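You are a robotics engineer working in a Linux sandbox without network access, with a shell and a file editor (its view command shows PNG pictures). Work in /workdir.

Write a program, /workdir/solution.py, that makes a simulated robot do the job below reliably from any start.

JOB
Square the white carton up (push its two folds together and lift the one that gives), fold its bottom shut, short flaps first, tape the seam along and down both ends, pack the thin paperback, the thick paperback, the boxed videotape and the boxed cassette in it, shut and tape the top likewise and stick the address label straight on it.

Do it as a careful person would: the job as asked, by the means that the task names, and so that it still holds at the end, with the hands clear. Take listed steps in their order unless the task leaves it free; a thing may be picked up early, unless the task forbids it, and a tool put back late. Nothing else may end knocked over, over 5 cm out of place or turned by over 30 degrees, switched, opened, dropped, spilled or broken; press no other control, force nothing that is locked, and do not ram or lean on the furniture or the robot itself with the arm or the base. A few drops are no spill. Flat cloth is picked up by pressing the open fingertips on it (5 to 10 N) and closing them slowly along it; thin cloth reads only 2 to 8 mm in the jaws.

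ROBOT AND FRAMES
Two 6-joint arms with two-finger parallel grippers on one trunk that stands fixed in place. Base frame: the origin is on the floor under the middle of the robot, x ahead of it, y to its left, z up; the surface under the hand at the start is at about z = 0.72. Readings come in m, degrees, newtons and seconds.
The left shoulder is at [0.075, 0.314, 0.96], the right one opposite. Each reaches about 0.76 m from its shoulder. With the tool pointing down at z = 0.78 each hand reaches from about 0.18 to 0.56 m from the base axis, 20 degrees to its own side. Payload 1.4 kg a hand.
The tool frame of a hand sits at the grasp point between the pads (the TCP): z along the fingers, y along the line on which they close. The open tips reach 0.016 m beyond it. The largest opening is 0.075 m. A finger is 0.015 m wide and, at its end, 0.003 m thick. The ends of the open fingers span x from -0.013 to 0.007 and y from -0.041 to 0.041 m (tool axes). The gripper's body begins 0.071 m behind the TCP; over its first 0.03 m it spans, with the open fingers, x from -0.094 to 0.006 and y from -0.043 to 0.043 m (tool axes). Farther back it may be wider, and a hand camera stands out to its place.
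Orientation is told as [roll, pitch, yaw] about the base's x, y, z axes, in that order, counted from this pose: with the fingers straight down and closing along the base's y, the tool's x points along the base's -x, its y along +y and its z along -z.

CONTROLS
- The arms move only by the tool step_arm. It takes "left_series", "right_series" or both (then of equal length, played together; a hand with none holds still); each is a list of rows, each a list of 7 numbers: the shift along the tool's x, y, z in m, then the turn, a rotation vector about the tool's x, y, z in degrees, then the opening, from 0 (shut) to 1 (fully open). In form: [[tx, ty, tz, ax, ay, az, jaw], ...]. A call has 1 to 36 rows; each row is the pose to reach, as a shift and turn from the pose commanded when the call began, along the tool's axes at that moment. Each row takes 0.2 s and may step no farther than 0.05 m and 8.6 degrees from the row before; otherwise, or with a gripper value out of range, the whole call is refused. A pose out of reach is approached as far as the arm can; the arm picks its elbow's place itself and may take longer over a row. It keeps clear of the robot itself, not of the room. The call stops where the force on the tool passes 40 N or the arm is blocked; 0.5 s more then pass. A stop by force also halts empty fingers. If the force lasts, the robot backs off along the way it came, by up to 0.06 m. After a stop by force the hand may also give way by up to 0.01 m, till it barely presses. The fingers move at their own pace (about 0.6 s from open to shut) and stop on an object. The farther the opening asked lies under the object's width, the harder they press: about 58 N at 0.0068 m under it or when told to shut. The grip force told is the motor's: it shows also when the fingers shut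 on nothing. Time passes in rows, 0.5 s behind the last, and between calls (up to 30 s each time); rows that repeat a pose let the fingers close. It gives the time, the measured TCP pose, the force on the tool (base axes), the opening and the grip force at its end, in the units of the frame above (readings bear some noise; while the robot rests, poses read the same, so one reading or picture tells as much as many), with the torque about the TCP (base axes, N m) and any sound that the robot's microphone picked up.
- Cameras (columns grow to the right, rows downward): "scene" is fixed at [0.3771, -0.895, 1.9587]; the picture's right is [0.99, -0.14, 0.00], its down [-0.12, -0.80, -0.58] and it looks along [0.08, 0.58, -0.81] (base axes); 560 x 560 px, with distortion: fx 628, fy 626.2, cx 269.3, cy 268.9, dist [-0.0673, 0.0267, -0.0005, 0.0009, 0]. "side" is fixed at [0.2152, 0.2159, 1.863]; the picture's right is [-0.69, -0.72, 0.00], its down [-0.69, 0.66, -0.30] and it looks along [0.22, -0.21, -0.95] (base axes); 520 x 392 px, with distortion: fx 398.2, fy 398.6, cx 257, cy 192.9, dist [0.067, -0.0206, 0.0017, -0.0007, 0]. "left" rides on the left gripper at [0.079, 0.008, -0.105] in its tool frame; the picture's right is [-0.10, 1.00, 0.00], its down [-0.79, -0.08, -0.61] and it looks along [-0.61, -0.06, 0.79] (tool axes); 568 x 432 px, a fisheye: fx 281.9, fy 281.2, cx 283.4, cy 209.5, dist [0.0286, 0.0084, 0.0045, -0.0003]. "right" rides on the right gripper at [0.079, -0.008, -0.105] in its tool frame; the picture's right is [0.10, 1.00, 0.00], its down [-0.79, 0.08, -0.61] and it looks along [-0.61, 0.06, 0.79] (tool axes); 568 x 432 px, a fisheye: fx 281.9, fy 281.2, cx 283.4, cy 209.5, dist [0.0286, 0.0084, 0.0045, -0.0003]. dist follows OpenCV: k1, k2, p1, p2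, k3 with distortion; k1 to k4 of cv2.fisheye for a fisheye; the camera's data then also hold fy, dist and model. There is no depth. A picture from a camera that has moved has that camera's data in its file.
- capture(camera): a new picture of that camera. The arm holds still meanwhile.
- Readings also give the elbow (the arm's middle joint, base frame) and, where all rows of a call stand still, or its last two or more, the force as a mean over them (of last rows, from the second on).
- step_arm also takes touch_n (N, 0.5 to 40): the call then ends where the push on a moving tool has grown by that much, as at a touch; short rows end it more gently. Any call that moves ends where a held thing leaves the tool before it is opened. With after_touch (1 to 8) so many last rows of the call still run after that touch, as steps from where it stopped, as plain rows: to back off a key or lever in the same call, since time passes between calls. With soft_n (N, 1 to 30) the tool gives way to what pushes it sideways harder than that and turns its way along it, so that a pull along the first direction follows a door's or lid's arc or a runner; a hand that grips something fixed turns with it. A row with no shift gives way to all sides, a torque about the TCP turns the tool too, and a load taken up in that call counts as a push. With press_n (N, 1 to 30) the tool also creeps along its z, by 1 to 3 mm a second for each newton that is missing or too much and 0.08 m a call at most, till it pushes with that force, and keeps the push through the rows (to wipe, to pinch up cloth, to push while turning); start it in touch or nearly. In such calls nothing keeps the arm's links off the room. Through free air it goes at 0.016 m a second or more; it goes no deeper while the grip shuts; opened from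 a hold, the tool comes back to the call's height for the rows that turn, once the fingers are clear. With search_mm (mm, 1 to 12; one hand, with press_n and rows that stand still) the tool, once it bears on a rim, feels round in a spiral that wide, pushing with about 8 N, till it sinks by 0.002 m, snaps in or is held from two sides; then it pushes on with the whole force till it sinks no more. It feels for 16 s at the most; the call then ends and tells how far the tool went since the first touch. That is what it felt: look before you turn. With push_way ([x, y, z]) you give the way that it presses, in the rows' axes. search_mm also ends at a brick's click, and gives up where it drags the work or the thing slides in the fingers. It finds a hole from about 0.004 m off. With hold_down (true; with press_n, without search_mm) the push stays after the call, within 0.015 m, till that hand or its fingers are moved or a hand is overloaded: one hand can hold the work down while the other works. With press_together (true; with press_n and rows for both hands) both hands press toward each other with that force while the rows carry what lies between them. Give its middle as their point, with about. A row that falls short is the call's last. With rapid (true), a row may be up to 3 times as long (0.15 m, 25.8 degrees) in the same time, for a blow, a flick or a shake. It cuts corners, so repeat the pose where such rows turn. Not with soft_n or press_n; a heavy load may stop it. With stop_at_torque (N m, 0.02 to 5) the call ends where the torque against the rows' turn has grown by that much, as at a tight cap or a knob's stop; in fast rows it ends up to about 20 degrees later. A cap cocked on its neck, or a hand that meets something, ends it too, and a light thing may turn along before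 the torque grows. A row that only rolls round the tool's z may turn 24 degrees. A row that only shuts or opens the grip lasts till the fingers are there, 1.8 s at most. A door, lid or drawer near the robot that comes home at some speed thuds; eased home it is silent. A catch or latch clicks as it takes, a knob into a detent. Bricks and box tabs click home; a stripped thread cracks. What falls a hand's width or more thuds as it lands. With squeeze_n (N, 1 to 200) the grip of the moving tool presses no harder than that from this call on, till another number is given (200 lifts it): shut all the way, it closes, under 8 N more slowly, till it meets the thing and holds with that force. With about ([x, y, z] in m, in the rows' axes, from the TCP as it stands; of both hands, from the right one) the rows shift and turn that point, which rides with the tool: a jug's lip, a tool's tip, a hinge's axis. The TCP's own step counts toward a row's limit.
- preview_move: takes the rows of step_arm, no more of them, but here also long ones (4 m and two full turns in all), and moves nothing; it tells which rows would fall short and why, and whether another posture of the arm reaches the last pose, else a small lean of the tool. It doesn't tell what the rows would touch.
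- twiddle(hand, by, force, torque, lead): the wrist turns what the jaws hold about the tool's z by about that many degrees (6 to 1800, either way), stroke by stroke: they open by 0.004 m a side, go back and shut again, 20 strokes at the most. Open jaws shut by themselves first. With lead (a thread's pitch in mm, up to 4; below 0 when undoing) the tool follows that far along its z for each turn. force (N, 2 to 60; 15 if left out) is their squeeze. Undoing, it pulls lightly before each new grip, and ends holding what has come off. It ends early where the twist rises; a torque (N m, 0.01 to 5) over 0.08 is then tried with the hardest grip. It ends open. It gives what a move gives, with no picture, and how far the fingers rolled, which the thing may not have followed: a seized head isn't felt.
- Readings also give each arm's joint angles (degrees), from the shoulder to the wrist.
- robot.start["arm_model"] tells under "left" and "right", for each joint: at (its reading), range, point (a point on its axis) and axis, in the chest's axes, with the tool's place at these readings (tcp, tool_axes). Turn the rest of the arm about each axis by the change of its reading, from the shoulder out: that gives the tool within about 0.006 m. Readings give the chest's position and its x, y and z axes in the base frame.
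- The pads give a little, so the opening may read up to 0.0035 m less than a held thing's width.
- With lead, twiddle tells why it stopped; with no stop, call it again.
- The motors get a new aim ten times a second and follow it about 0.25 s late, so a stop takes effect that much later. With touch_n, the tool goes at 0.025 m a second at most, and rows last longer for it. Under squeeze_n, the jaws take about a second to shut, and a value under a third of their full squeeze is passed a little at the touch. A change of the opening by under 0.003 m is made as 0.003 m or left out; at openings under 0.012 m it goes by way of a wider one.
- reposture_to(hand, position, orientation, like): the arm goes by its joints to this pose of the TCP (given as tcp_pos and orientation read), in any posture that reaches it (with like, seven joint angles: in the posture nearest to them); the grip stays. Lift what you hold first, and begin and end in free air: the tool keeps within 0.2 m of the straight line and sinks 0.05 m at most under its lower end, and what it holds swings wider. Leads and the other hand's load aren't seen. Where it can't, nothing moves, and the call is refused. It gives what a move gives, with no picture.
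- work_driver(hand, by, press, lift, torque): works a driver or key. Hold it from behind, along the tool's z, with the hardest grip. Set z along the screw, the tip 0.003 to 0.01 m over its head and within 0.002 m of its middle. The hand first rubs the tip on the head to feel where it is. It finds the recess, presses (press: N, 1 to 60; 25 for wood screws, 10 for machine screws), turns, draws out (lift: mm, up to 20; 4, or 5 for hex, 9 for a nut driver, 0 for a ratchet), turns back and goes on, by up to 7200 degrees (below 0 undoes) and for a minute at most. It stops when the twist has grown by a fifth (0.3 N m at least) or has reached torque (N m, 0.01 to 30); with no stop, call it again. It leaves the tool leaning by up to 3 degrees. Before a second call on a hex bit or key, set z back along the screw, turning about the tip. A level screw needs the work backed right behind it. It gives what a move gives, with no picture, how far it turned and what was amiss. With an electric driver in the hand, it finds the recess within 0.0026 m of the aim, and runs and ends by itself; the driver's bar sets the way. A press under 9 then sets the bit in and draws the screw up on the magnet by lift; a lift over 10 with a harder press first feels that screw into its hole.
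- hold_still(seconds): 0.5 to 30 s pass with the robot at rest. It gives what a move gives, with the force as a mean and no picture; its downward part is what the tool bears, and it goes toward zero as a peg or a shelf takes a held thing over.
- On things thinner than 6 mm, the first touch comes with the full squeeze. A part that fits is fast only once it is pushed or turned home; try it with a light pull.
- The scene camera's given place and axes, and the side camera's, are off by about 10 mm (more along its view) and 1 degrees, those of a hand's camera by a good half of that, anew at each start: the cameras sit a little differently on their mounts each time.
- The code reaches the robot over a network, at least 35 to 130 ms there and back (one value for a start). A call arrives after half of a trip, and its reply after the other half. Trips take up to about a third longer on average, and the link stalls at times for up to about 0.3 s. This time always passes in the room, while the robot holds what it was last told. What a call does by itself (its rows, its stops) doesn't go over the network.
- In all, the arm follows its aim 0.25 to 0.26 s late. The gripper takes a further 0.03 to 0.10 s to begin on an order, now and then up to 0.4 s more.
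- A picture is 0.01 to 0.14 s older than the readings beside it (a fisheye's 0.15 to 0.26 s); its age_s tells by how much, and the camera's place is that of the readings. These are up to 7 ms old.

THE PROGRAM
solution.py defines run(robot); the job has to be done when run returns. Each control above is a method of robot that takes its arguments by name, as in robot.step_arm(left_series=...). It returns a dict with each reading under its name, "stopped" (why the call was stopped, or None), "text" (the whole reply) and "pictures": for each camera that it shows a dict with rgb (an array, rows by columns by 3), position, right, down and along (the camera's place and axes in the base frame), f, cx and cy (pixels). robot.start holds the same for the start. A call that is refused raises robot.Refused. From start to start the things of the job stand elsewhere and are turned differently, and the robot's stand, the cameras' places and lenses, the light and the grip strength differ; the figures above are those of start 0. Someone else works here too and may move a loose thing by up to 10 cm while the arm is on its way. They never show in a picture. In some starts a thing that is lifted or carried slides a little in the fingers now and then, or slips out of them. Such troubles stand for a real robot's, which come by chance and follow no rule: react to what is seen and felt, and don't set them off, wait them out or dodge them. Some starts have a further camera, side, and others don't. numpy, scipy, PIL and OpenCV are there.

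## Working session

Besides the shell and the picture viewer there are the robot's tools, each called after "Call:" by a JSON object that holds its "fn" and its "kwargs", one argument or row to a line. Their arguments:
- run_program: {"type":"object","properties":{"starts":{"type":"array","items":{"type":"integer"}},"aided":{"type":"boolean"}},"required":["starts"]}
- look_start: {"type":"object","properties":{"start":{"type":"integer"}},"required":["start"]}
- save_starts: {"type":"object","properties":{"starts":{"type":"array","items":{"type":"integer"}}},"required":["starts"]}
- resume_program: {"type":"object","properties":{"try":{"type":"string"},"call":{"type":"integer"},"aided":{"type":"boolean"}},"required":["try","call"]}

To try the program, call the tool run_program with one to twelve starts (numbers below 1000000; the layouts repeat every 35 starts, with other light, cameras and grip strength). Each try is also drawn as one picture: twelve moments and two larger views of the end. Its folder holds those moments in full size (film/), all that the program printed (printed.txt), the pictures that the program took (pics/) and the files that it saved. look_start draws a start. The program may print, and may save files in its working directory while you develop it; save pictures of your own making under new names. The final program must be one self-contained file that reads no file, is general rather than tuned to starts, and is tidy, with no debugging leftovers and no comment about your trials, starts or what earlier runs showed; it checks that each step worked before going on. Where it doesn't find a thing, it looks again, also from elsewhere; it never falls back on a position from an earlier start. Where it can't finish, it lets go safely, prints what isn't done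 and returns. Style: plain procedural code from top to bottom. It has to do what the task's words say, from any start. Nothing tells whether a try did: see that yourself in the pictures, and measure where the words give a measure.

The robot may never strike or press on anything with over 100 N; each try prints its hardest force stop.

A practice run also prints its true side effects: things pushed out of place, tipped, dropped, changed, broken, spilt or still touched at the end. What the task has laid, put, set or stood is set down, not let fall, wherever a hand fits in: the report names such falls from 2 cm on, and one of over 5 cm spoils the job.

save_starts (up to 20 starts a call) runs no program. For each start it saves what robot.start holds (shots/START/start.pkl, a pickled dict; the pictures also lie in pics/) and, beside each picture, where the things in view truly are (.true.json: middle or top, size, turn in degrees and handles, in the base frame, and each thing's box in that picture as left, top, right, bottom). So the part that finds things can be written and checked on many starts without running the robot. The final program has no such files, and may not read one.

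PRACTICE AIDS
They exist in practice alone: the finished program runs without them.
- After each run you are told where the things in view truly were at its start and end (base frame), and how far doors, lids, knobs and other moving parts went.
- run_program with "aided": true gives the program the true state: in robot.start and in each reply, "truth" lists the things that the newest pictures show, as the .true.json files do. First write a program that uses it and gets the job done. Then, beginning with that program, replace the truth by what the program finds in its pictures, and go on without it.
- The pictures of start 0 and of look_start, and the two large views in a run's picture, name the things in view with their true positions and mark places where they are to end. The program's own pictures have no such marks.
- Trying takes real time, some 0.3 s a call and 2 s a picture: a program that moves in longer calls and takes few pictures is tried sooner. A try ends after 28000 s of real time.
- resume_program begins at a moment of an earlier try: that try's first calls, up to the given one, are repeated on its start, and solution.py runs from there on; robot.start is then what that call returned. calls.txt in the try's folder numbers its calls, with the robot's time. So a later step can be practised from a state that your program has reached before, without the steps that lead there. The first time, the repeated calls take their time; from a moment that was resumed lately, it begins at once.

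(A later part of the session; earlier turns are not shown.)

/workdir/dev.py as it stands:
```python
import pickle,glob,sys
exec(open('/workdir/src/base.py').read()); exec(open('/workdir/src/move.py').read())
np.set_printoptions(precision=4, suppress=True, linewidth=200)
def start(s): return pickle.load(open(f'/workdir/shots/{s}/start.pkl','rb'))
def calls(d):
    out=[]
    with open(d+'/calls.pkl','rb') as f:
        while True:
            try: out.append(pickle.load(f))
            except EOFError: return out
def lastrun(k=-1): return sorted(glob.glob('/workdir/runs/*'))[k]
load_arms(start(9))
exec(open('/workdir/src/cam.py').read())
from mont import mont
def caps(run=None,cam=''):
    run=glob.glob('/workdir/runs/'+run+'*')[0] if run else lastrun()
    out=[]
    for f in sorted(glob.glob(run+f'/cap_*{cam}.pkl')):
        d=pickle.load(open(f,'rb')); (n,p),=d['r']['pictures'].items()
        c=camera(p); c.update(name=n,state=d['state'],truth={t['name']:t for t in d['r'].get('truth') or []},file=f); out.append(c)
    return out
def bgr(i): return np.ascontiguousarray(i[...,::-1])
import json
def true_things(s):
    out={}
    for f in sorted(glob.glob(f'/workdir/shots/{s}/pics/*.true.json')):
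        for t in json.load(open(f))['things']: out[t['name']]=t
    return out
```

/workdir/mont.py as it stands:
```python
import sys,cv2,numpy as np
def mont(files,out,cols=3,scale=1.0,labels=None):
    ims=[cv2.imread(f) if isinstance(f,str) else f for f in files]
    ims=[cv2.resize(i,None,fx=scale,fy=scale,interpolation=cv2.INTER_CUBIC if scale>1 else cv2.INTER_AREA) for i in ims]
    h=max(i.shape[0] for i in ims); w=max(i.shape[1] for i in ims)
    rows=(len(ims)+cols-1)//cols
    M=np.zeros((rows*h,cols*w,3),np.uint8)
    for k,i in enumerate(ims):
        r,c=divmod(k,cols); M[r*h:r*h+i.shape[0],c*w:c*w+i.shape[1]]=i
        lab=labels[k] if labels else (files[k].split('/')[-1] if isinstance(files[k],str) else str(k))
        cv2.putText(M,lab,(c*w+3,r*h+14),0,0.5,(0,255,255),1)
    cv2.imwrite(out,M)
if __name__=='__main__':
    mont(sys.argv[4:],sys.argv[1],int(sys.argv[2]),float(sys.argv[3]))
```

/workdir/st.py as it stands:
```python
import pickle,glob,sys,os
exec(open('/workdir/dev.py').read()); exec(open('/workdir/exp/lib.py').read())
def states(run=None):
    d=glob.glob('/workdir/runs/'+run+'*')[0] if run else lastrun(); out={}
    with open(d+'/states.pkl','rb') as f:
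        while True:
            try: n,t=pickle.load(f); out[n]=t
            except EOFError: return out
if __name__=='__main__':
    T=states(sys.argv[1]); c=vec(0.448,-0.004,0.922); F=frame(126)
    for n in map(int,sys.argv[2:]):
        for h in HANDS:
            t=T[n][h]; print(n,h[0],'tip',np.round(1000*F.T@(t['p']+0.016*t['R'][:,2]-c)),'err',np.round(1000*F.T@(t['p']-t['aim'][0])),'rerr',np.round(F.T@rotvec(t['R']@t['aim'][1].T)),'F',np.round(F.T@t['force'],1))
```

```bash
cd /workdir; cat src/move.py src/cam.py src/dbg.py; cat mk.sh lg.sh last.sh txt.sh
```

```text
# ---------------------------------------------------------------- moving

def note(r):
    S["last"] = r
    for h in HANDS:
        if h + "_tcp_pos" in r:
            S[h]["p"] = np.array(r[h + "_tcp_pos"])
            S[h]["R"] = from_rpy(r[h + "_orientation"])
            S[h]["q"] = np.array(r[h + "_joint angles"])[JOINTS]
            S[h]["width"] = r[h + "_width"]
            S[h]["force"] = np.array(r[h + "_wrist_force"])
    return r


def begin(robot):
    S["robot"] = robot
    S["room"] = {"table": [box((0.6, 0, TABLE - 0.05), (0.75, 2, 0.1)), box((-0.1, 0, 0.72), (0.4, 0.8, 0.4))]}
    load_arms(robot.start)
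    note(robot.start)
    for h in HANDS:
        S[h]["aim"] = (S[h]["p"].copy(), S[h]["R"].copy())
        S[h]["jaw"] = min(1.0, S[h]["width"] / 0.075)


def blend(a, b, t):
    return a[0] + t * (b[0] - a[0]), a[1] @ Rotation.from_rotvec(t * Rotation.from_matrix(a[1].T @ b[1]).as_rotvec()).as_matrix()


def within_reach(h, p, R, margin=4.0):
    """The axes R, pitched as little as needed for the arm to reach p."""
    if solve(h, p, R)[1] >= margin:
        return R
    pitches = np.array(sorted(range(-70, 71), key=abs))
    across = unit(np.cross(EZ, p - S[h]["point"][0]))
    choices = Rotation.from_rotvec(np.radians(pitches)[:, None] * across).as_matrix() @ R
    room = solve(h, p, choices)[1]
    return choices[np.argmax(np.minimum(room, margin))]


def play(tracks, **options):
    """Runs rows of absolute (position, axes, jaw) for one or both hands."""
    n = len(next(iter(tracks.values())))
    for k in range(0, n, 36):
        series = {}
        for h, track in tracks.items():
            p0, R0 = S[h]["aim"]
            series[h + "_series"] = [[float(v) for v in np.r_[R0.T @ (p - p0), rotvec(R0.T @ R), jaw]]
                                     for p, R, jaw in track[k:k + 36]]
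        r = note(S["robot"].step_arm(**series, **options))
        if not r["stopped"] and "out of reach" in r["text"]:
            r["stopped"] = "out of reach"
        for h, track in tracks.items():
            p, R, S[h]["jaw"] = track[k:k + 36][-1]
            S[h]["aim"] = (S[h]["p"].copy(), S[h]["R"].copy()) if r["stopped"] else (p, R)
        if r["stopped"]:
            break
    return r


def rows(ways, step, turn):
    """Cuts lists of way points, one list for each hand, into rows that are short enough."""
    now = {h: (*S[h]["aim"], S[h]["jaw"]) for h in ways}
    tracks = {h: [] for h in ways}
    for k in range(max(len(w) for w in ways.values())):
        to = {}
        for h, w in ways.items():
            given = (tuple(w[k]) + (None, None))[:3] if k < len(w) else (None, None, None)
            to[h] = tuple(old if new is None else new for old, new in zip(now[h], given))
        n = max(max(1, math.ceil(np.linalg.norm(to[h][0] - now[h][0]) / step - 1e-6),
                    math.ceil(np.linalg.norm(rotvec(now[h][1].T @ to[h][1])) / turn - 1e-6)) for h in ways)
        for h in ways:
            tracks[h] += [(*blend(now[h], to[h], (i + 1) / n), to[h][2]) for i in range(n)]
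        now = to
    return tracks


def go(left=None, right=None, step=0.03, turn=7.0, rest=0, **options):
    """Moves through lists of way points (position, axes, jaw); None keeps a part as it is."""
    ways = {h: w if isinstance(w, list) else [w] for h, w in (("left", left), ("right", right)) if w is not None}
    tracks = {h: [(p, within_reach(h, p, R), jaw) for p, R, jaw in track] for h, track in rows(ways, step, turn).items()}
    return play({h: track + track[-1:] * rest for h, track in rows(tracks, 0.048, 8.4).items()}, **options)


def other(h):
    return HANDS[1 - HANDS.index(h)]


def obstacles():
    return [b for boxes in S["room"].values() for b in boxes]


def route(h, goal, margin=0.025):
    """Way points to a pose along straight lines of the joints, with a detour where something is in the way."""
    jaw, boxes = max(S[h]["jaw"], goal[2]), obstacles()
    fellow = arm_balls(other(h), *S[other(h)]["aim"], S[other(h)]["jaw"])[::2]

    def clearance(q):
        balls = arm_balls(h, *forward(h, q)[:2], jaw, q)
        return min(gap(balls, boxes), between(balls[::2], fellow) - 0.02)

    def joints(p, R, up=0.0, back=0.0):
        p = p + up * EZ + back * unit((S[h]["point"][0] - p) * vec(1, 1, 0))
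        low, high = S[h]["range"].T
        return np.clip(solve(h, p, within_reach(h, p, R, 8))[0], low + 5, high - 5)

    a, b = S[h]["aim"], (goal[0], within_reach(h, *goal[:2]))
    qa, qb = solve(h, *a)[0], solve(h, *b)[0]
    ca, cb = min(margin, clearance(qa)), min(margin, clearance(qb))
    detours = [[]]
    for up, back in ((0.04, 0), (0.08, 0), (0.08, 0.06), (0.13, 0.03), (0.13, 0.1), (0.2, 0.06), (0.2, 0.14), (0.27, 0.1)):
        ua, ub = joints(*a, up, back * 0.5), joints(*b, up, back * 0.5)
        detours += [[ub], [ua], [ua, ub], [ua, joints(*blend(a, b, 0.5), up * 1.3, back), ub]]
    best = (-1.0, None)
    for via in detours:
        stops = [qa] + via + [qb]
        path = np.vstack([np.linspace(p, q, 2 + int(np.abs(q - p).max() / 5))[1:] for p, q in zip(stops, stops[1:])])
        worst = 0.0
        for i in np.random.default_rng(0).permutation(len(path)):
            need = min(margin, ca + 0.0006 * np.abs(path[i] - qa).max(), cb + 0.0006 * np.abs(path[i] - qb).max())
            worst = min(worst, clearance(path[i]) - need)
            if worst < best[0]:
                break
        if worst > best[0]:
            best = (worst, path)
        if worst > -0.002:
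            break
    return [forward(h, q)[:2] + (goal[2],) for q in best[1][:-1]] + [b + (goal[2],)]


def travel(h, goal, **options):
    return go(**{h: route(h, goal)}, step=0.045, turn=8.0, **options)


def tip(p, R, jaw=None):
    """The way point that puts the middle of the finger ends at p."""
    return (np.asarray(p) - R @ vec(-0.003, 0, 0.016), R, jaw)


STIFF = vec(250, 320, 300, 17, 14, 8)


def leaning(h, way, force, at=None):
    """The way point to command so that the hand stays at `way` while it pushes with `force` at the point `at`."""
    p, R = way[:2]
    q, _ = solve(h, p, R)
    _, _, points, dirs = forward(h, q)
    at = p + R @ vec(0, 0, 0.016) if at is None else at
    torque = np.cross(dirs, at - points) @ force
    p0, R0, _, _ = forward(h, q)
    p1, R1, _, _ = forward(h, q + np.degrees(torque / STIFF))
    return (p + p1 - p0, R1 @ R0.T @ R) + tuple(way[2:])


def settle(most=0.025, times=2, **ways):
    """Commands beyond way points by what the soft arms lack, till the fingertips are there."""
    for _ in range(times):
        moves = {}
        for h, (p, R, jaw) in ways.items():
            lack = p + R @ FINGER_END - S[h]["p"] - S[h]["R"] @ FINGER_END
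            beyond = S[h]["aim"][0] + 0.9 * lack - p
            if np.linalg.norm(lack) > 0.0025:
                moves[h] = (p + beyond * min(1.0, most / np.linalg.norm(beyond)), S[h]["aim"][1], jaw)
        if not moves:
            return
        go(**moves, step=0.012)


# ---------------------------------------------------------------- cameras

def camera(pic):
    """A picture with its lens and its place."""
    return dict(rgb=np.asarray(pic["rgb"]), at=np.array(pic["position"], float),
                R=np.column_stack([pic["right"], pic["down"], pic["along"]]).astype(float),
                f=vec(pic["f"], pic.get("fy", pic["f"])), c=vec(pic["cx"], pic["cy"]),
                dist=np.array(pic.get("dist", [0] * 5), float), fisheye="fish" in str(pic.get("model", "")))


def project(cam, points):
    """Pixels of points in the base frame; far outside the picture for what the lens cannot see."""
    P = (np.asarray(points, float) - cam["at"]) @ cam["R"]
    side = np.maximum(np.hypot(P[..., 0], P[..., 1]), 1e-9)
    k = cam["dist"]
    if cam["fisheye"]:
        a = np.arctan2(side, P[..., 2])
        s = a * a
        xy = P[..., :2] * (a * (1 + s * (k[0] + s * (k[1] + s * (k[2] + s * k[3])))) / side)[..., None]
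        seen = a < 1.15
    else:
        x, y = (P[..., i] / np.maximum(P[..., 2], 1e-6) for i in (0, 1))
        s = np.minimum(x * x + y * y, 4.0)
        g = 1 + s * (k[0] + s * (k[1] + s * k[4]))
        xy = np.stack([x * g + 2 * k[2] * x * y + k[3] * (s + 2 * x * x), y * g + k[2] * (s + 2 * y * y) + 2 * k[3] * x * y], -1)
        seen = side < 1.1 * P[..., 2]
    return np.where(seen[..., None], xy * cam["f"] + cam["c"], -1e4)


def rays(cam, pixels):
    """Directions in the base frame of the lines of sight through pixels."""
    K = np.array([[cam["f"][0], 0, cam["c"][0]], [0, cam["f"][1], cam["c"][1]], [0, 0, 1]])
    px = np.asarray(pixels, float).reshape(-1, 1, 2)
    xy = (cv2.fisheye.undistortPoints(px, K, cam["dist"][:4]) if cam["fisheye"] else cv2.undistortPoints(px, K, cam["dist"]))[:, 0]
    d = np.c_[xy, np.ones(len(xy))] @ cam["R"].T
    return d / np.linalg.norm(d, axis=1, keepdims=True)


def on_plane(cam, pixels, z):
    d = rays(cam, pixels)
    return cam["at"] + d * ((z - cam["at"][2]) / d[:, 2])[:, None]


def sample(cam, points, image=None):
    """The picture's colours at a grid of points, and where they are in view."""
    image = cam["rgb"] if image is None else image
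    px = project(cam, points).astype(np.float32)
    inside = (px[..., 0] > 0) & (px[..., 1] > 0) & (px[..., 0] < image.shape[1] - 1) & (px[..., 1] < image.shape[0] - 1)
    return cv2.remap(image, px[..., 0], px[..., 1], cv2.INTER_LINEAR), inside


def grid(origin, across, down, shape):
    """Points of a flat grid: origin + column * across + row * down."""
    rows, cols = np.mgrid[:shape[0], :shape[1]]
    return np.asarray(origin) + cols[..., None] * np.asarray(across) + rows[..., None] * np.asarray(down)


# ---------------------------------------------------------------- debugging
import pickle as _pickle, base64 as _b64, zlib as _zlib
np.set_printoptions(precision=4, suppress=True, linewidth=200)
_shots = [0]
_RESUME = None


def log(*a):
    with open("log.txt", "a") as f:
        print(*a, file=f)


def show(tag, hands=HANDS):
    r = S["last"]
    out = f"[{tag}] t={r.get('time')} {(r.get('stopped') or '')[:70]}"
    for h in hands:
        m = S[h]
        out += f"\n   {h[0]} p={m['p']} err={np.round((m['p'] - m['aim'][0]) * 1000)} rerr={np.round(rotvec(m['R'] @ m['aim'][1].T))} F={m['force']} w={m['width']} q={np.round(m['q'])}"
    log(out)


def snap(cam, tag=""):
    return S["robot"].capture(camera=cam)


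def truth():
    return S["truth"]


def tt(tag=""):
    out = f"   T {tag} t={S['last'].get('time')}:"
    parts = []
    for n, t in truth().items():
        if not t.get("fresh"):
            continue
        if n == "white carton":
            out += f" C{t['centre']} yaw {t['yaw']} tilt {t['tilt']};"
        elif "now" in t:
            w = n.split()
            parts.append(f"{w[3][0]}{w[2][0]}={t['now']:g}")
    log(out, " ".join(sorted(parts)))


class _Proxy:
    def __init__(self, robot, n):
        self._r, self.n, self.start, self.Refused = robot, n, robot.start, robot.Refused

    def __getattr__(self, name):
        f = getattr(self._r, name)

        def call(**kw):
            _save()
            r = f(**kw)
            self.n += 1
            _seen(r)
            if name == "capture":
                _pickle.dump(dict(r=r, state={h: dict(S[h]) for h in HANDS}), open(f"cap_{self.n:04d}_{kw['camera']}.pkl", "wb"))
            elif r.get("stopped") and "as much as was asked" not in r["stopped"]:
                log("   !! call", self.n, name, r["stopped"][:150])
            if "sound" in r.get("text", "") or "heard" in r.get("text", ""):
                log("   ~~ call", self.n, [l for l in r["text"].split("\n") if "sound" in l or "heard" in l])
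            return r
        return call


def _seen(r):
    for t in S.setdefault("truth", {}).values():
        t["fresh"] = False
    for t in r.get("truth") or []:
        S["truth"][t["name"]] = dict(t, fresh=True)


def _save():
    st = {k: v for k, v in S.items() if k != "robot"}
    st["last"] = {k: v for k, v in st["last"].items() if k != "pictures"}
    with open("states.pkl", "ab") as f:
        _pickle.dump((S["robot"].n, st), f)


def mark(name):
    _save()
    log("#### mark", name, "call", S["robot"].n, "t", S["last"].get("time"))


_begin = begin
def begin(robot):
    if _RESUME:
        n, st = _pickle.loads(_zlib.decompress(_b64.b64decode(_RESUME)))
        S.update(st)
        for h in HANDS:
            S[h]["rest"] = forward(h, vec(0, 0, 90, 0, 90, 0))
        S.setdefault("room", {"table": [box((0.6, 0, TABLE - 0.05), (0.75, 2, 0.1)), box((-0.1, 0, 0.72), (0.4, 0.8, 0.4))]})
        S["robot"] = _Proxy(robot, n)
        note(robot.start)
    else:
        _begin(_Proxy(robot, 0))
    _seen(robot.start)
    return S["robot"]
#!/bin/bash
# usage: [RES=run:call] mk.sh exp/file.py [more src names]
f=$1; shift
cat src/base.py src/move.py > solution.py
for s in "$@"; do cat src/$s.py >> solution.py; done
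cat src/dbg.py >> solution.py
if [ -n "$RES" ]; then python3 - >> solution.py <<P
import pickle,glob,base64,zlib
run,call="$RES".split(':')
d=glob.glob('runs/'+run+'*')[0]; best=None
with open(d+'/states.pkl','rb') as f:
    while True:
        try: n,st=pickle.load(f)
        except EOFError: break
        if n==int(call) and (best is None or True): best=(n,st)
assert best
print('_RESUME = "%s"'%base64.b64encode(zlib.compress(pickle.dumps(best))).decode())
P
fi
cat $f >> solution.py
python3 -c "import ast;ast.parse(open('solution.py').read())"
#!/bin/bash
cat $(ls -d runs/* | tail -1)/log.txt | sed -E "s/ ${X:-t}[bflr]=[-0-9.]+//g; s/ w[br]=[-0-9.]+//g; s/ tilt 90//; s/\. +/ /g; s/\.\]/]/g; s/  +/ /g" | cut -c1-${W:-160}
#!/bin/bash
# montage of the last run's pictures of a camera: last.sh cam cols scale [x0 y0 x1 y1]
python3 - "$@" <<'P'
import sys,glob,cv2
from mont import mont
import os
d=os.environ.get('RUN') or sorted(glob.glob('runs/*'))[-1]
cam,cols,sc=sys.argv[1],int(sys.argv[2]),float(sys.argv[3])
f=sorted(glob.glob(d+f'/pics/*_{cam}.png'))[1:]
sel=os.environ.get('SEL')
if sel: f=eval('f['+sel+']') if ':' in sel else [f[int(i)] for i in sel.split(',')]
ims=[cv2.imread(x) for x in f]
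if len(sys.argv)>4:
    x0,y0,x1,y1=map(int,sys.argv[4:8]); ims=[i[y0:y1,x0:x1] for i in ims]
mont(ims,'v/a.png',cols,sc,[x.split('/')[-1][:-4] for x in f]); print(d,len(f))
P
#!/bin/bash
# txt.sh call... : the unusual lines of these replies in the last run
python3 - "$@" <<'P'
import pickle,glob,sys,os
d=os.environ.get('RUN') or sorted(glob.glob('runs/*'))[-1]; seen=set()
with open(d+'/states.pkl','rb') as f:
    while True:
        try: n,st=pickle.load(f)
        except EOFError: break
        if str(n) in sys.argv[1:] and n not in seen:
            seen.add(n)
            for l in st['last']['text'].split('\n'):
                if not any(k in l[:24] for k in ('_tcp','_orien','_wrist','_width','_grasp','_joint','_elbow','chest','joints allow','time:','truth')): print(n,l[:400])
P
```

```bash
cd /workdir; cat exp/lib.py exp/e13.py
```

```text
def frame(az):
    d = rot(EZ, az) @ EX
    return np.column_stack([d, np.cross(EZ, d), EZ])


def on_flap(c, F, k, th, rho=0.055, off=0.0, out=0.0):
    o = F @ [EX, EY, -EX, -EY][k]
    up, nrm = cosd(th) * EZ - sind(th) * o, cosd(th) * o + sind(th) * EZ
    return c + o * (0.11, 0.075)[k % 2] + up * rho + nrm * (0.0035 + out) + F[:, (k + 1) % 2] * off


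def tool(F, yaw, tx, ty):
    z = -unit(F @ vec(math.tan(math.radians(tx)), math.tan(math.radians(ty)), 1))
    return axes(z, x=F @ rot(EZ, yaw) @ EX)


def rim():
    """centre of the upper rim and frame of the standing carton, from the truth"""
    t = truth()["white carton"]
    az = (t["yaw"] - 35) % 180 + 35
    F = frame(az)
    w = vec(*t["centre"])
    s = 1 if t["yaw"] % 360 > 180 + 35 or t["yaw"] % 360 < 35 else -1
    a = truth()['white carton left wall']['now']
    return w - (F[:, 1] * sind(a) + F[:, 0] * cosd(a)) * 0.0768 * s + 0.063 * EZ, F


def end(p, R, jaw, side):
    """way point with the outer corner of one finger end at p"""
    return (np.asarray(p) - R @ vec(0.001, side * (jaw * 0.0375 + 0.0023), 0.016), R, jaw)


def up(w, dz):
    return (w[0] + dz * EZ,) + tuple(w[1:])


def flap_box(c, F, k, th):
    o = F @ [EX, EY, -EX, -EY][k]
    along, nrm = cosd(th) * EZ - sind(th) * o, cosd(th) * o + sind(th) * EZ
    centre = c + o * (0.1118, 0.0768)[k % 2] + along * 0.0375 - (0.0035, 0)[k % 2] * EZ
    return box(centre, (0.075, (0.144, 0.22)[k % 2], 0.0035), np.column_stack([along, np.cross(nrm, along), nrm]))


def wall_box(c, F, k):
    o = F @ [EX, EY, -EX, -EY][k]
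    return box(c + o * (0.1118, 0.0768)[k % 2] - 0.1 * EZ, (0.2, (0.157, 0.227)[k % 2], 0.0035), np.column_stack([EZ, np.cross(o, EZ), o]))


def pinch(c, F, k, th, lam, off, rho, jaw, xw):
    """way point: fingers straddle flap k, in its plane, leaning by lam toward +off; xw: wish for tool x"""
    o, e = F @ [EX, EY, -EX, -EY][k], F[:, (k + 1) % 2]
    along, nrm = cosd(th) * EZ - sind(th) * o, cosd(th) * o + sind(th) * EZ
    z = -(cosd(lam) * along + sind(lam) * e)
    R = axes(z, y=nrm)
    if R[:, 0] @ (cosd(lam) * e - sind(lam) * along) * xw < 0:
        R = axes(z, y=-nrm)
    return (c + o * (0.1118, 0.0768)[k % 2] - (0.0035, 0)[k % 2] * EZ + along * rho + e * off, R, jaw)


def rep(tag, c, F, hands=HANDS):
    tt(tag)
    for h in hands:
        t = S[h]
        log("     ", h[0], "tip", np.round(1000 * F.T @ (t["p"] + 0.016 * t["R"][:, 2] - c)), "err", np.round(1000 * F.T @ (t["p"] - t["aim"][0])),
            "rerr", np.round(F.T @ rotvec(t["R"] @ t["aim"][1].T)), "F", np.round(F.T @ t["force"], 1), "w", t["width"])


ROLLER = vec(0.234, -0.033, 0.002)


def gun_grip(flip, gamma=90, x=0.04):
    z, y = vec(cosd(gamma), 0, -sind(gamma)), EY * (-1 if flip else 1)
    return vec(x, 0, -0.006), np.column_stack([np.cross(y, z), y, z])


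def gun_load(G):
    b = np.vstack([line((-0.05, 0, 0), (0.05, 0, 0), 5, 0.02), line((0.16, -0.02, 0), (0.234, -0.03, 0), 3, 0.022)]
                  + [[0.129 + 0.025 * cosd(a), 0.027 + 0.025 * sind(a), 0, 0.03] for a in range(0, 360, 60)])
    return [np.c_[(b[:, :3] - G[0]) @ G[1], b[:, 3]]]


def gun_way(roller, F, beta, G):
    d = F[:, 0]
    X, Y = -EZ * cosd(beta) - d * sind(beta), -d * cosd(beta) + EZ * sind(beta)
    Rg = np.column_stack([X, Y, np.cross(X, Y)])
    return (roller + Rg @ (G[0] - ROLLER), Rg @ G[1], 0)


def tg(tag):
    g = truth()["blue tape gun"]
    log("   G", tag, g["fresh"], g["centre"], g["yaw"], g["tilt"], g["handles"], "w", S["right"]["width"], "F", S["right"]["force"], "err", np.round(1000 * (S["right"]["p"] - S["right"]["aim"][0])), "q", np.round(S["right"]["q"]))


def run(robot):
    robot = begin(robot)
    snap("side"); c, F = rim(); d, m = F[:, 0], F[:, 1]
    S["room"]["carton"] = [box(c - 0.1 * EZ, (0.227, 0.157, 0.204), F)]
    b, B = vec(0.51, -0.38, 0.757), rot(EZ, 0)
    S["room"]["feeder"] = [box(b + B @ vec(-0.041, -0.068, 0.008), (0.124, 0.118, 0.076), B)]
    at = lambda h, psi, G, dz, jaw: (h + rot(EZ, psi) @ G[0] + dz * EZ, rot(EZ, psi) @ G[1], jaw)
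    h0, h1, psi = vec(0.416, -0.327, 0.757), b + B @ vec(-0.18, -0.02, 0), 62
    A, G = gun_grip(0, 90, 0.018), gun_grip(1, 82, 0.042)
    travel("right", at(h0, 2, A, 0.08, 0.6)); go(right=at(h0, 2, A, 0.003, 0.6)); go(right=at(h0, 2, A, 0.003, 0), rest=2, squeeze_n=200); tg("grip")
    mid = h0 + vec(-0.06, 0, 0)
    go(right=[at(h0, 2, A, 0.025, 0), at(mid, 22, A, 0.025, 0), at(h1, psi, A, 0.025, 0)]); snap("side"); tg("carried")
    go(right=at(h1, psi, A, 0.003, 0)); go(right=at(h1, psi, A, 0.003, 0.6)); go(right=at(h1, psi, A, 0.1, 0.6)); snap("side"); tg("parked")
    travel("right", at(h1, psi, G, 0.09, 0.6)); snap("right"); snap("side")
    g = truth()["blue tape gun"]; h1, psi = vec(*g["handles"][0]), g["yaw"]
    go(right=at(h1, psi, G, 0.003, 0.6)); go(right=at(h1, psi, G, 0.003, 0), rest=2); tg("regrip"); snap("right")
    go(right=at(h1, psi, G, 0.11, 0)); snap("side"); tg("lift")
    S["right"]["load"] = gun_load(G); S["G"] = G
    travel("right", gun_way(c - 0.17 * d + 0.03 * EZ, F, 0, G))
    snap("right"); snap("left"); snap("scene"); snap("side"); tg("ready"); tt("ready"); mark("ready")
    log(S["right"]["aim"][0] + S["right"]["aim"][1] @ G[1].T @ -G[0], S["right"]["p"] + S["right"]["R"] @ G[1].T @ -G[0], S["right"]["p"] + S["right"]["R"] @ G[1].T @ (vec(0.0925, 0.0178, 0) - G[0]))
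```

```bash
cd /workdir; ./lg.sh; ls runs/048_start9/pics; sed -n 95,125p runs/048_start9/calls.txt | cut -c1-150; ./last.sh right 3 0.8
```

```text
 G grip True [0.509, -0.306, 0.757] 2.0 0 [[0.416, -0.326, 0.757]] w 0.0218 F [1.7 0.7 3.4] err [-5 3 -1] q [-3 47 92 42 90 -4]
 G carried True [0.352, -0.306, 0.774] 61.0 3 [[0.322, -0.397, 0.779]] w 0.0218 F [ 4.3 1.1 -6.2] err [-12 1 -1] q [ -8 25 126 31 91 -68]
 G parked True [0.353, -0.306, 0.757] 64.0 0 [[0.328, -0.398, 0.757]] w 0.0449 F [-0.3 -1.1 -2.5] err [ 1 2 -3] q [ -8 14 120 46 90 -70]
 !! call 111 step_arm stopped in row 3 (right hand): the force on the tool passed its limit at 42 N (the readings are from after the stop); the commanded pose i
 !! call 112 step_arm stopped in row 3 (right hand): the force on the tool passed its limit at 40 N (the readings are from after the stop); the commanded pose i
 G regrip True [0.362, -0.281, 0.763] 63.0 10 [[0.336, -0.371, 0.747]] w 0.0218 F [-1.6 -1.8 2.8] err [0 0 0] q [-25 25 132 26 78 92]
 G lift True [0.361, -0.302, 0.826] 64.0 6 [[0.336, -0.393, 0.835]] w 0.0218 F [-0.5 -0.6 -6.3] err [ 1 -6 -6] q [-24 10 124 45 85 92]
 G ready True [0.641, -0.139, 1.048] 107.0 91 [[0.63, -0.129, 1.142]] w 0.0218 F [10.3 1.1 -0.6] err [ -3 2 -32] q [ 7 25 75 7 57 -5]
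 T ready t=212.1: C[0.424, -0.049, 0.859] yaw -48.0; bb=70 bf=75.8 bl=88.8 br=88.8 wl=89.8
#### mark ready call 121 t 212.1
[ 0.6186 -0.1473 1.186 ] [ 0.6208 -0.1445 1.1541] [ 0.6205 -0.1597 1.0611]
127_scene.json
127_scene.png
128_side.json
128_side.png
133_side.json
133_side.png
138_side.json
138_side.png
140_right.json
140_right.png
141_side.json
141_side.png
145_right.json
145_right.png
147_side.json
147_side.png
151_right.json
151_right.png
152_left.json
152_left.png
153_scene.json
153_scene.png
154_side.json
154_side.png
95 178.4 s step_arm
96 178.5 s capture
97 178.6 s capture
98 178.7 s capture
99 180.8 s step_arm
100 182.0 s step_arm
101 183.4 s step_arm
102 186.0 s step_arm
103 186.0 s capture
104 186.8 s step_arm
105 187.8 s step_arm
106 189.2 s step_arm
107 189.2 s capture
108 196.5 s step_arm
109 196.5 s capture
110 196.6 s capture
111 198.0 s step_arm
112 199.2 s step_arm
113 199.2 s capture
114 200.6 s step_arm
115 200.7 s capture
116 208.6 s step_arm
117 212.1 s step_arm
118 212.2 s capture
119 212.3 s capture
120 212.4 s capture
121 212.4 s capture
runs/048_start9 2
```

View /workdir/v/a.png

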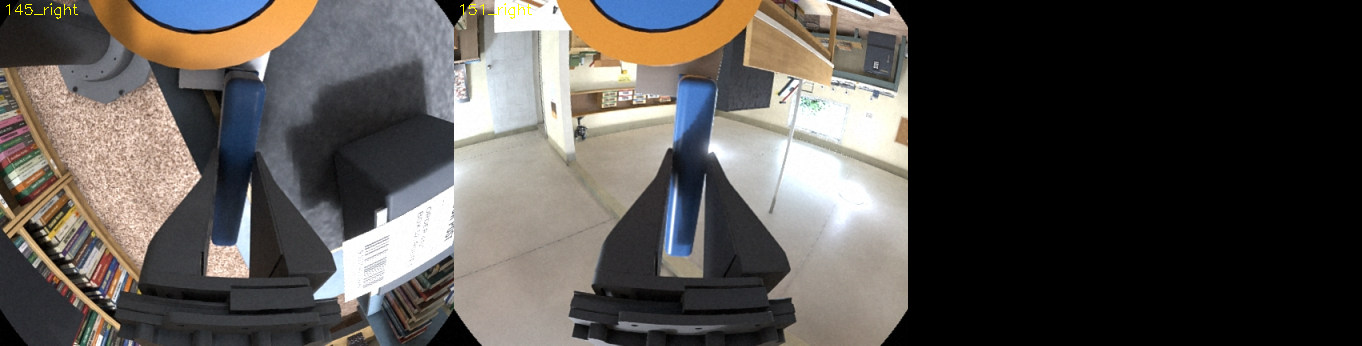

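```bash
cd /workdir; python3 - <<'P'
import cv2
from mont import mont
d='runs/048_start9/pics/'
a=[cv2.imread(d+'140_right.png'),cv2.resize(cv2.imread(d+'141_side.png')[100:330,250:520],None,fx=1.87,fy=1.87)]
h=max(i.shape[0] for i in a)
import numpy as np
a=[np.pad(i,((0,h-i.shape[0]),(0,0),(0,0))) for i in a]
cv2.imwrite('v/a.png',np.hstack(a))
P
./txt.sh 111 112
```

```text
111 stops so far: 4, the hardest at 57 N
111 stopped in row 3 (right hand): the force on the tool passed its limit at 42 N (the readings are from after the stop); the commanded pose is now the measured one
112 left_mean force: [-0.21, -0.15, 3.7]
112 right_mean force: [-1.94, -3.01, 22.67]
112 stops so far: 5, the hardest at 57 N
112 stopped in row 3 (right hand): the force on the tool passed its limit at 40 N (the readings are from after the stop); the commanded pose is now the measured one
```

View /workdir/v/a.png

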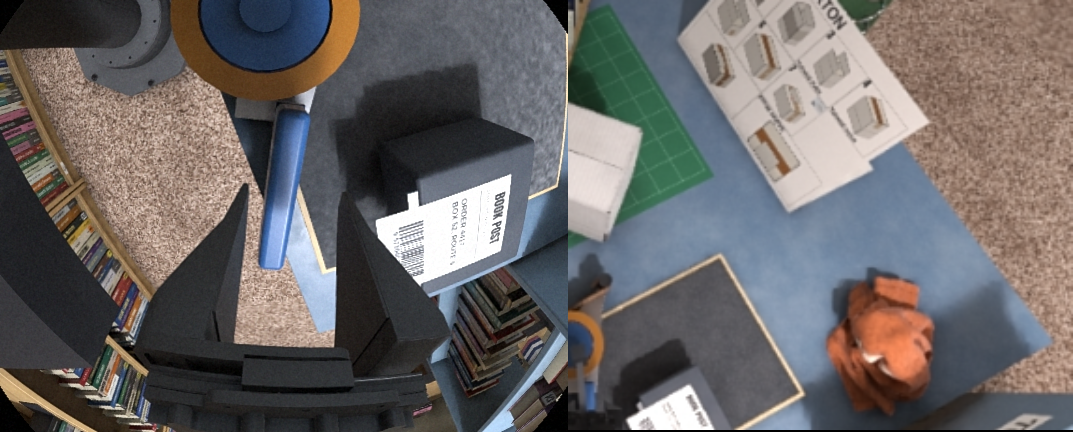

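```bash
cd /workdir; cat exp/e12.py; cat exp/e11.py; cat /tmp/r3.py | head -60
```

```text
def run(robot):
    robot = begin(robot)
    def look():
        snap("side"); c, F = rim()
        S["room"]["carton"] = [box(c - 0.063 * EZ, (0.227, 0.157, 0.276), F)]
        return c + 0.003 * EZ, F, F[:, 0], F[:, 1]
    c, F, d, m = look()
    RR = tool(F, 90, 0, 22)
    plug = lambda z, jaw=1, x=0.0: end(c + m * 0.018 + d * x + z * EZ, RR, jaw, 0)
    Q = lambda k, th, jaw=0, off=0.096: pinch(c, F, k, th, 70, off, 0.06, jaw, 1)
    go(left=Q(3, 0, 0.5)); go(left=Q(3, 0), rest=2, squeeze_n=200)
    go(left=[Q(3, th) for th in (10, 20, 30, 40, 54)]); tt("far52")
    go(right=[plug(0.0), (plug(0.03, 0.5)[0] + 0.006 * m, RR, 0.5), (plug(0.1, 0)[0] + 0.03 * m, RR, 0)])
    travel("right", (vec(0.3, -0.28, 0.98), DOWN, 1))
    for k in (3, 1):
        if k == 1:
            c, F, d, m = look()
            go(left=[Q(1, 0, 0.5, 0.17), Q(1, 0, 0.5)]); go(left=Q(1, 0), rest=2); tt("near")
            go(left=[Q(1, th) for th in (10, 20, 30, 40, 50)])
        go(left=[Q(k, th) for th in (62, 72, 82)]); rep("roll", c, F, ["left"]); log(np.round(S["left"]["q"]))
        note(robot.hold_still(seconds=15))
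        go(left=[Q(k, th) for th in (70, 58, 47)]); go(left=Q(k, 47, 0.4)); go(left=Q(k, 47, 0.4, 0.17)); tt("free")
    c, F, d, m = look(); mark("creased")
    RL = tool(F, 0, 60, 0)
    def both(th, dz=0.0, N=0):
        jaw = min(1, (0.0768 - 0.053 * sind(th)) / 0.04)
        return leaning("left", end(c + 0.075 * d + (0.053 * cosd(th) + 0.003 + dz) * EZ, RL, jaw, 0), -N * EZ)
    go(left=[(both(44, 0.035)[0] + 0.07 * d, RL, 1), both(44, 0.03)])
    go(left=[both(th, N=N) for th, N in ((44, 0), (55, 4), (66, 9), (78, 14), (90, 18))], step=0.012); rep("both", c, F, ["left"])
    snap("side"); snap("scene"); mark("held")


def run(robot):
    robot = begin(robot)
    def look():
        snap("side"); c, F = rim()
        S["room"]["carton"] = [box(c - 0.063 * EZ, (0.227, 0.157, 0.276), F)]
        return c + 0.003 * EZ, F, F[:, 0], F[:, 1]
    P = lambda k, th, rho=0.068, jaw=0: pinch(c, F, k, th, 27, -0.002, rho, jaw, 1)
    c, F, d, m = look()
    def L0(th, out=0.0, N=0):
        w = end(on_flap(c - 0.0035 * EZ, F, 0, th, np.interp(th, [30, 60, 100], [0.06, 0.056, 0.048]), 0.0, out), tool(F, 0, np.interp(th, [30, 95], [42, 55]), 0), 0, 0)
        return leaning("left", w, -N * (cosd(th) * d + sind(th) * EZ))
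    travel("left", L0(20, 0.025))
    go(left=[L0(th, N=N) for th, N in ((25, 0), (40, 2), (55, 3.5), (70, 4.5), (85, 5.5), (100, 6))], step=0.012); rep("L100", c, F)
    bear = lambda N: leaning("left", end(on_flap(c - 0.0035 * EZ, F, 0, 106, 0.044), tool(F, 0, 74, 0), 0, 0), -N * EZ, c + 0.105 * d)
    go(left=[bear(6), up(bear(13), -0.004)], step=0.012); rep("bear", c, F, ["left"])
    c, F, d, m = look()
    def T(th, lean, rho=0.056, jaw=0.6, off=0.0, N=0):
        R = P(2, lean)[1]
        return leaning("right", end(on_flap(c - 0.0035 * EZ, F, 2, th, rho, off, 0.0023), R, jaw, 1 if R[:, 1] @ (EZ - d) > 0 else -1), N * (cosd(th) * d - sind(th) * EZ))
    go(right=[T(26, 24, jaw=j) for j in (0.2, 0.4, 0.6)] + [T(th, lean, N=N) for th, lean, N in ((40, 24, 2), (55, 20, 3.5))], step=0.012); rep("R55", c, F, ["right"])
    go(right=[T(th, lean, off=off, N=5) for th, lean, off in ((70, 14, 0.005), (85, 7, 0.01), (100, 0, 0.012), (120, 0, 0.012))], step=0.012, rest=15); rep("R98", c, F)
    c, F, d, m = look()
    RR = tool(F, 90, 0, 22)
    plug = lambda z, jaw=1, x=0.0: end(c + m * 0.018 + d * x + z * EZ, RR, jaw, 0)
    go(right=[plug(-0.006, 0.6, -0.035), plug(-0.006, 0.8, -0.018), plug(-0.006, 1, -0.003)], step=0.008); rep("slid", c, F)
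    c, F, d, m = look()
    settle(right=plug(-0.006, 1, 0))
    go(right=up(S["right"]["aim"], -0.018))
    rep("plug", c, F); snap("side"); mark("plug")
    Q = lambda k, th, jaw=0, off=0.094: pinch(c, F, k, th, 72, off, 0.056, jaw, 1)
    go(left=[up(bear(0), 0.02), end(c + d * 0.1 + 0.04 * EZ, L0(100)[1], 0, 0), end(c + d * 0.16 + 0.05 * EZ, L0(100)[1], 0, 0), Q(3, 0, 0.5, 0.16), Q(3, 0, 0.5)]); tt("Lout")
    if truth()["white carton left bottom flap"]["now"] < 85: return
    go(left=Q(3, 0), rest=2, squeeze_n=200)
    go(left=[Q(3, th) for th in (10, 20, 30, 40, 54)]); rep("far52", c, F); snap("side")
    if truth()["white carton back bottom flap"]["now"] < 35: return
    tipR = lambda k, th, out=0.0, N=0: leaning("right", end(on_flap(c, F, k, th, 0.052, -0.02, out), RR, 0, 0), -N * EZ)
    go(right=[plug(0.0), (plug(0.03, 0.5)[0] + 0.006 * m, RR, 0.5), (plug(0.075, 0)[0] + 0.01 * m, RR, 0)]); tt("unplug")
    go(left=[Q(3, th) for th in (62, 72)]); rep("far68", c, F, ["left"])
    c, F, d, m = look()
    go(right=[tipR(3, 65, 0.03), tipR(3, 67, N=4)])
    go(left=[Q(3, 66, 0.15)] * 2 + [Q(3, 66, 0.15, 0.16)]); tt("handed")
    go(right=[tipR(3, 80, N=7), tipR(3, 95, N=9)], rest=5); rep("far95", c, F, ["right"])
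    c, F, d, m = look()
    go(right=[tipR(3, 70), tipR(3, 45), up(tipR(3, 45), 0.06)], left=[Q(1, 0, 0.5, 0.17)]); tt("farfree")
    go(left=Q(1, 0, 0.5)); go(left=Q(1, 0), rest=2)
    go(left=[Q(1, th) for th in (10, 20, 30, 40, 50, 60, 72)]); rep("near68", c, F, ["left"])
    c, F, d, m = look()
    go(right=[up(tipR(1, 67), 0.07), tipR(1, 67, N=4)])
    go(left=[Q(1, 66, 0.15)] * 2 + [Q(1, 66, 0.15, 0.16)]); tt("handed")
    go(right=[tipR(1, 80, N=7), tipR(1, 95, N=9)], rest=5); rep("near95", c, F, ["right"]); snap("side")
    go(right=[tipR(1, 70), tipR(1, 45), up(tipR(1, 45), 0.06)]); tt("free")
    travel("left", (vec(0.28, 0.3, 1.0), DOWN, 0)); travel("right", (vec(0.3, -0.28, 0.98), DOWN, 1))
    snap("side"); snap("scene"); tt("free"); mark("creased")
exec(open('/workdir/dev.py').read())
def grip(gamma,flip):
    g=math.radians(gamma)
    z=vec(math.cos(g),0,-math.sin(g)); y=EY*(-1 if flip else 1)
    return vec(-0.195,0.033,-0.005), np.column_stack([np.cross(y,z),y,z])
def gunpose(nose,d,beta,G):
    b=math.radians(beta)
    X=-EZ*math.cos(b)-d*math.sin(b); Y=-d*math.cos(b)+EZ*math.sin(b)
    Rg=np.column_stack([X,Y,np.cross(X,Y)])
    return nose+Rg@G[0],Rg@G[1]
def path(c,d,b1=5,b2=45):
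    return [(c+s*d+dz*EZ,b) for s,dz,b in ((-0.135,-0.06,b1),(-0.122,0.012,b1),(-0.05,0.012,25),(0.05,0.012,30),(0.122,0.012,b2),(0.125,-0.055,b2),(0.14,-0.06,15))]
def test(x,y,ang,G):
    d=rot(EZ,ang)@EX
    P=[gunpose(n,d,b,G) for top in (0.935,0.858) for n,b in path(vec(x,y,top),d)]
    q,room=solve('right',np.array([p for p,R in P]),np.array([R for p,R in P]))
    return room.min()
if __name__=='__main__':
  for flip,gamma in ((1,90),(1,70),(1,55),(0,70)):
    G=grip(gamma,flip); print('flip',flip,'gamma',gamma, 'cols az',list(range(90,211,15)))
    for x,y in ((0.36,-0.1),(0.36,0),(0.36,0.1),(0.42,-0.1),(0.42,0),(0.42,0.1),(0.48,-0.1),(0.48,0),(0.48,0.1)):
        print('  ',x,y,' '.join('%4d'%test(x,y,a,G) for a in range(90,211,15)))
```

```bash
cd /workdir; python3 - <<'P'
import pickle,glob
from st import states
s=states('048')
st=s[121] if isinstance(s,dict) else s[-1]
for n,t in st['truth'].items(): print(n,{k:v for k,v in t.items() if k not in('name','box','fresh')})
P
```

```text
white carton {'centre': [0.424, -0.049, 0.859], 'size': [0.22, 0.126, 0.004], 'yaw': -48.0, 'tilt': 90, 'foot_top_z': [0.796, 0.922]}
thin paperback {'centre': [0.639, 0.417, 0.782], 'size': [0.108, 0.176, 0.02], 'yaw': -132.0, 'tilt': 90, 'foot_top_z': [0.728, 0.836]}
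white carton inside {'top': [0.481, 0.002, 0.916], 'size': [0.208, 0.138], 'yaw': -48.0}
thick paperback {'centre': [0.601, 0.375, 0.783], 'size': [0.11, 0.178, 0.03], 'yaw': -132.0, 'tilt': 90, 'foot_top_z': [0.728, 0.838]}
boxed videotape {'centre': [0.561, 0.331, 0.78], 'size': [0.105, 0.19, 0.027], 'yaw': -132.0, 'tilt': 90, 'foot_top_z': [0.728, 0.833]}
boxed cassette {'centre': [0.525, 0.292, 0.763], 'size': [0.07, 0.109, 0.017], 'yaw': -132.0, 'tilt': 90, 'foot_top_z': [0.728, 0.798]}
address label {'centre': [0.445, -0.448, 0.803], 'size': [0.076, 0.114, 0.0], 'yaw': -90.0, 'tilt': 0, 'foot_top_z': [0.802, 0.804]}
white carton back bottom flap {'centre': [0.512, 0.03, 0.935], 'handles': [[0.515, -0.016, 0.945]], 'moves': 'turns', 'axis': [0.67, -0.74, 0.0], 'pivot': [0.539, 0.054, 0.922], 'now': 70.0, 'shut_open': [90.0, 0.0]}
white carton front bottom flap {'centre': [0.452, -0.024, 0.931], 'handles': [[0.449, 0.022, 0.939]], 'moves': 'turns', 'axis': [-0.67, 0.74, 0.0], 'pivot': [0.424, -0.049, 0.922], 'now': 75.8, 'shut_open': [90.0, 0.0]}
white carton left bottom flap {'centre': [0.432, 0.057, 0.919], 'handles': [[0.47, 0.051, 0.92]], 'moves': 'turns', 'axis': [0.75, 0.67, 0.0], 'pivot': [0.407, 0.086, 0.918], 'now': 88.8, 'shut_open': [90.0, 0.0]}
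white carton back wall {'centre': [0.539, 0.054, 0.859], 'moves': 'turns', 'axis': [0.0, 0.0, 1.0], 'pivot': [0.611, -0.03, 0.859], 'now': 90.2, 'shut_open': [90.0, 0.0]}
white carton left wall {'centre': [0.407, 0.086, 0.859], 'moves': 'turns', 'axis': [0.0, 0.0, 1.0], 'pivot': [0.464, 0.134, 0.859], 'now': 89.8, 'shut_open': [90.0, 0.0]}
white carton back top flap {'centre': [0.538, 0.053, 0.758], 'handles': [[0.538, 0.053, 0.728]], 'moves': 'turns', 'axis': [-0.67, 0.74, 0.0], 'pivot': [0.539, 0.054, 0.796], 'now': 0.8, 'shut_open': [90.0, 0.0]}
white carton front top flap {'centre': [0.425, -0.048, 0.758], 'handles': [[0.425, -0.048, 0.728]], 'moves': 'turns', 'axis': [0.67, -0.74, 0.0], 'pivot': [0.425, -0.049, 0.796], 'now': 1.1, 'shut_open': [90.0, 0.0]}
white carton left top flap {'centre': [0.407, 0.086, 0.762], 'handles': [[0.407, 0.086, 0.732]], 'moves': 'turns', 'axis': [-0.75, -0.67, 0.0], 'pivot': [0.407, 0.086, 0.8], 'now': -0.0, 'shut_open': [90.0, 0.0]}
blue tape gun {'centre': [0.641, -0.139, 1.048], 'size': [0.307, 0.125, 0.058], 'yaw': 107.0, 'tilt': 91, 'foot_top_z': [0.893, 1.203], 'handles': [[0.63, -0.129, 1.142]]}
order rack {'centre': [0.582, 0.355, 0.735], 'size': [0.205, 0.2, 0.03], 'yaw': -132.0, 'tilt': 0, 'foot_top_z': [0.72, 0.75]}
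white carton right bottom flap {'centre': [0.531, -0.052, 0.919], 'handles': [[0.493, -0.046, 0.92]], 'moves': 'turns', 'axis': [-0.75, -0.67, 0.0], 'pivot': [0.556, -0.081, 0.918], 'now': 88.8, 'shut_open': [90.0, 0.0]}
label feeder {'centre': [0.471, -0.448, 0.765], 'size': [0.12, 0.118, 0.075], 'yaw': -90.0, 'tilt': 0, 'foot_top_z': [0.728, 0.803]}
taping board {'centre': [0.51, -0.38, 0.724], 'size': [0.27, 0.34, 0.008], 'yaw': -90.0, 'tilt': 0, 'foot_top_z': [0.72, 0.728]}
white carton right wall {'centre': [0.556, -0.081, 0.859], 'moves': 'turns', 'axis': [0.0, 0.0, 1.0], 'pivot': [0.499, -0.13, 0.859], 'now': 89.8, 'shut_open': [90.0, 0.0]}
white carton right top flap {'centre': [0.539, -0.081, 0.762], 'handles': [[0.539, -0.081, 0.732]], 'moves': 'turns', 'axis': [0.78, 0.62, 0.0], 'pivot': [0.539, -0.081, 0.8], 'now': 0.0, 'shut_open': [90.0, 0.0]}
```

```bash
cd /workdir; python3 - <<'P'
import cv2
import numpy as np
d='runs/048_start9/pics/'
a=[cv2.imread(d+'152_left.png'),cv2.resize(cv2.imread(d+'153_scene.png')[130:346,250:500],None,fx=2,fy=2,interpolation=cv2.INTER_CUBIC),cv2.resize(cv2.imread(d+'154_side.png')[100:316,170:400],None,fx=2,fy=2,interpolation=cv2.INTER_CUBIC)]
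cv2.imwrite('v/a.png',np.hstack(a))
P
```

```text
(no output)
```

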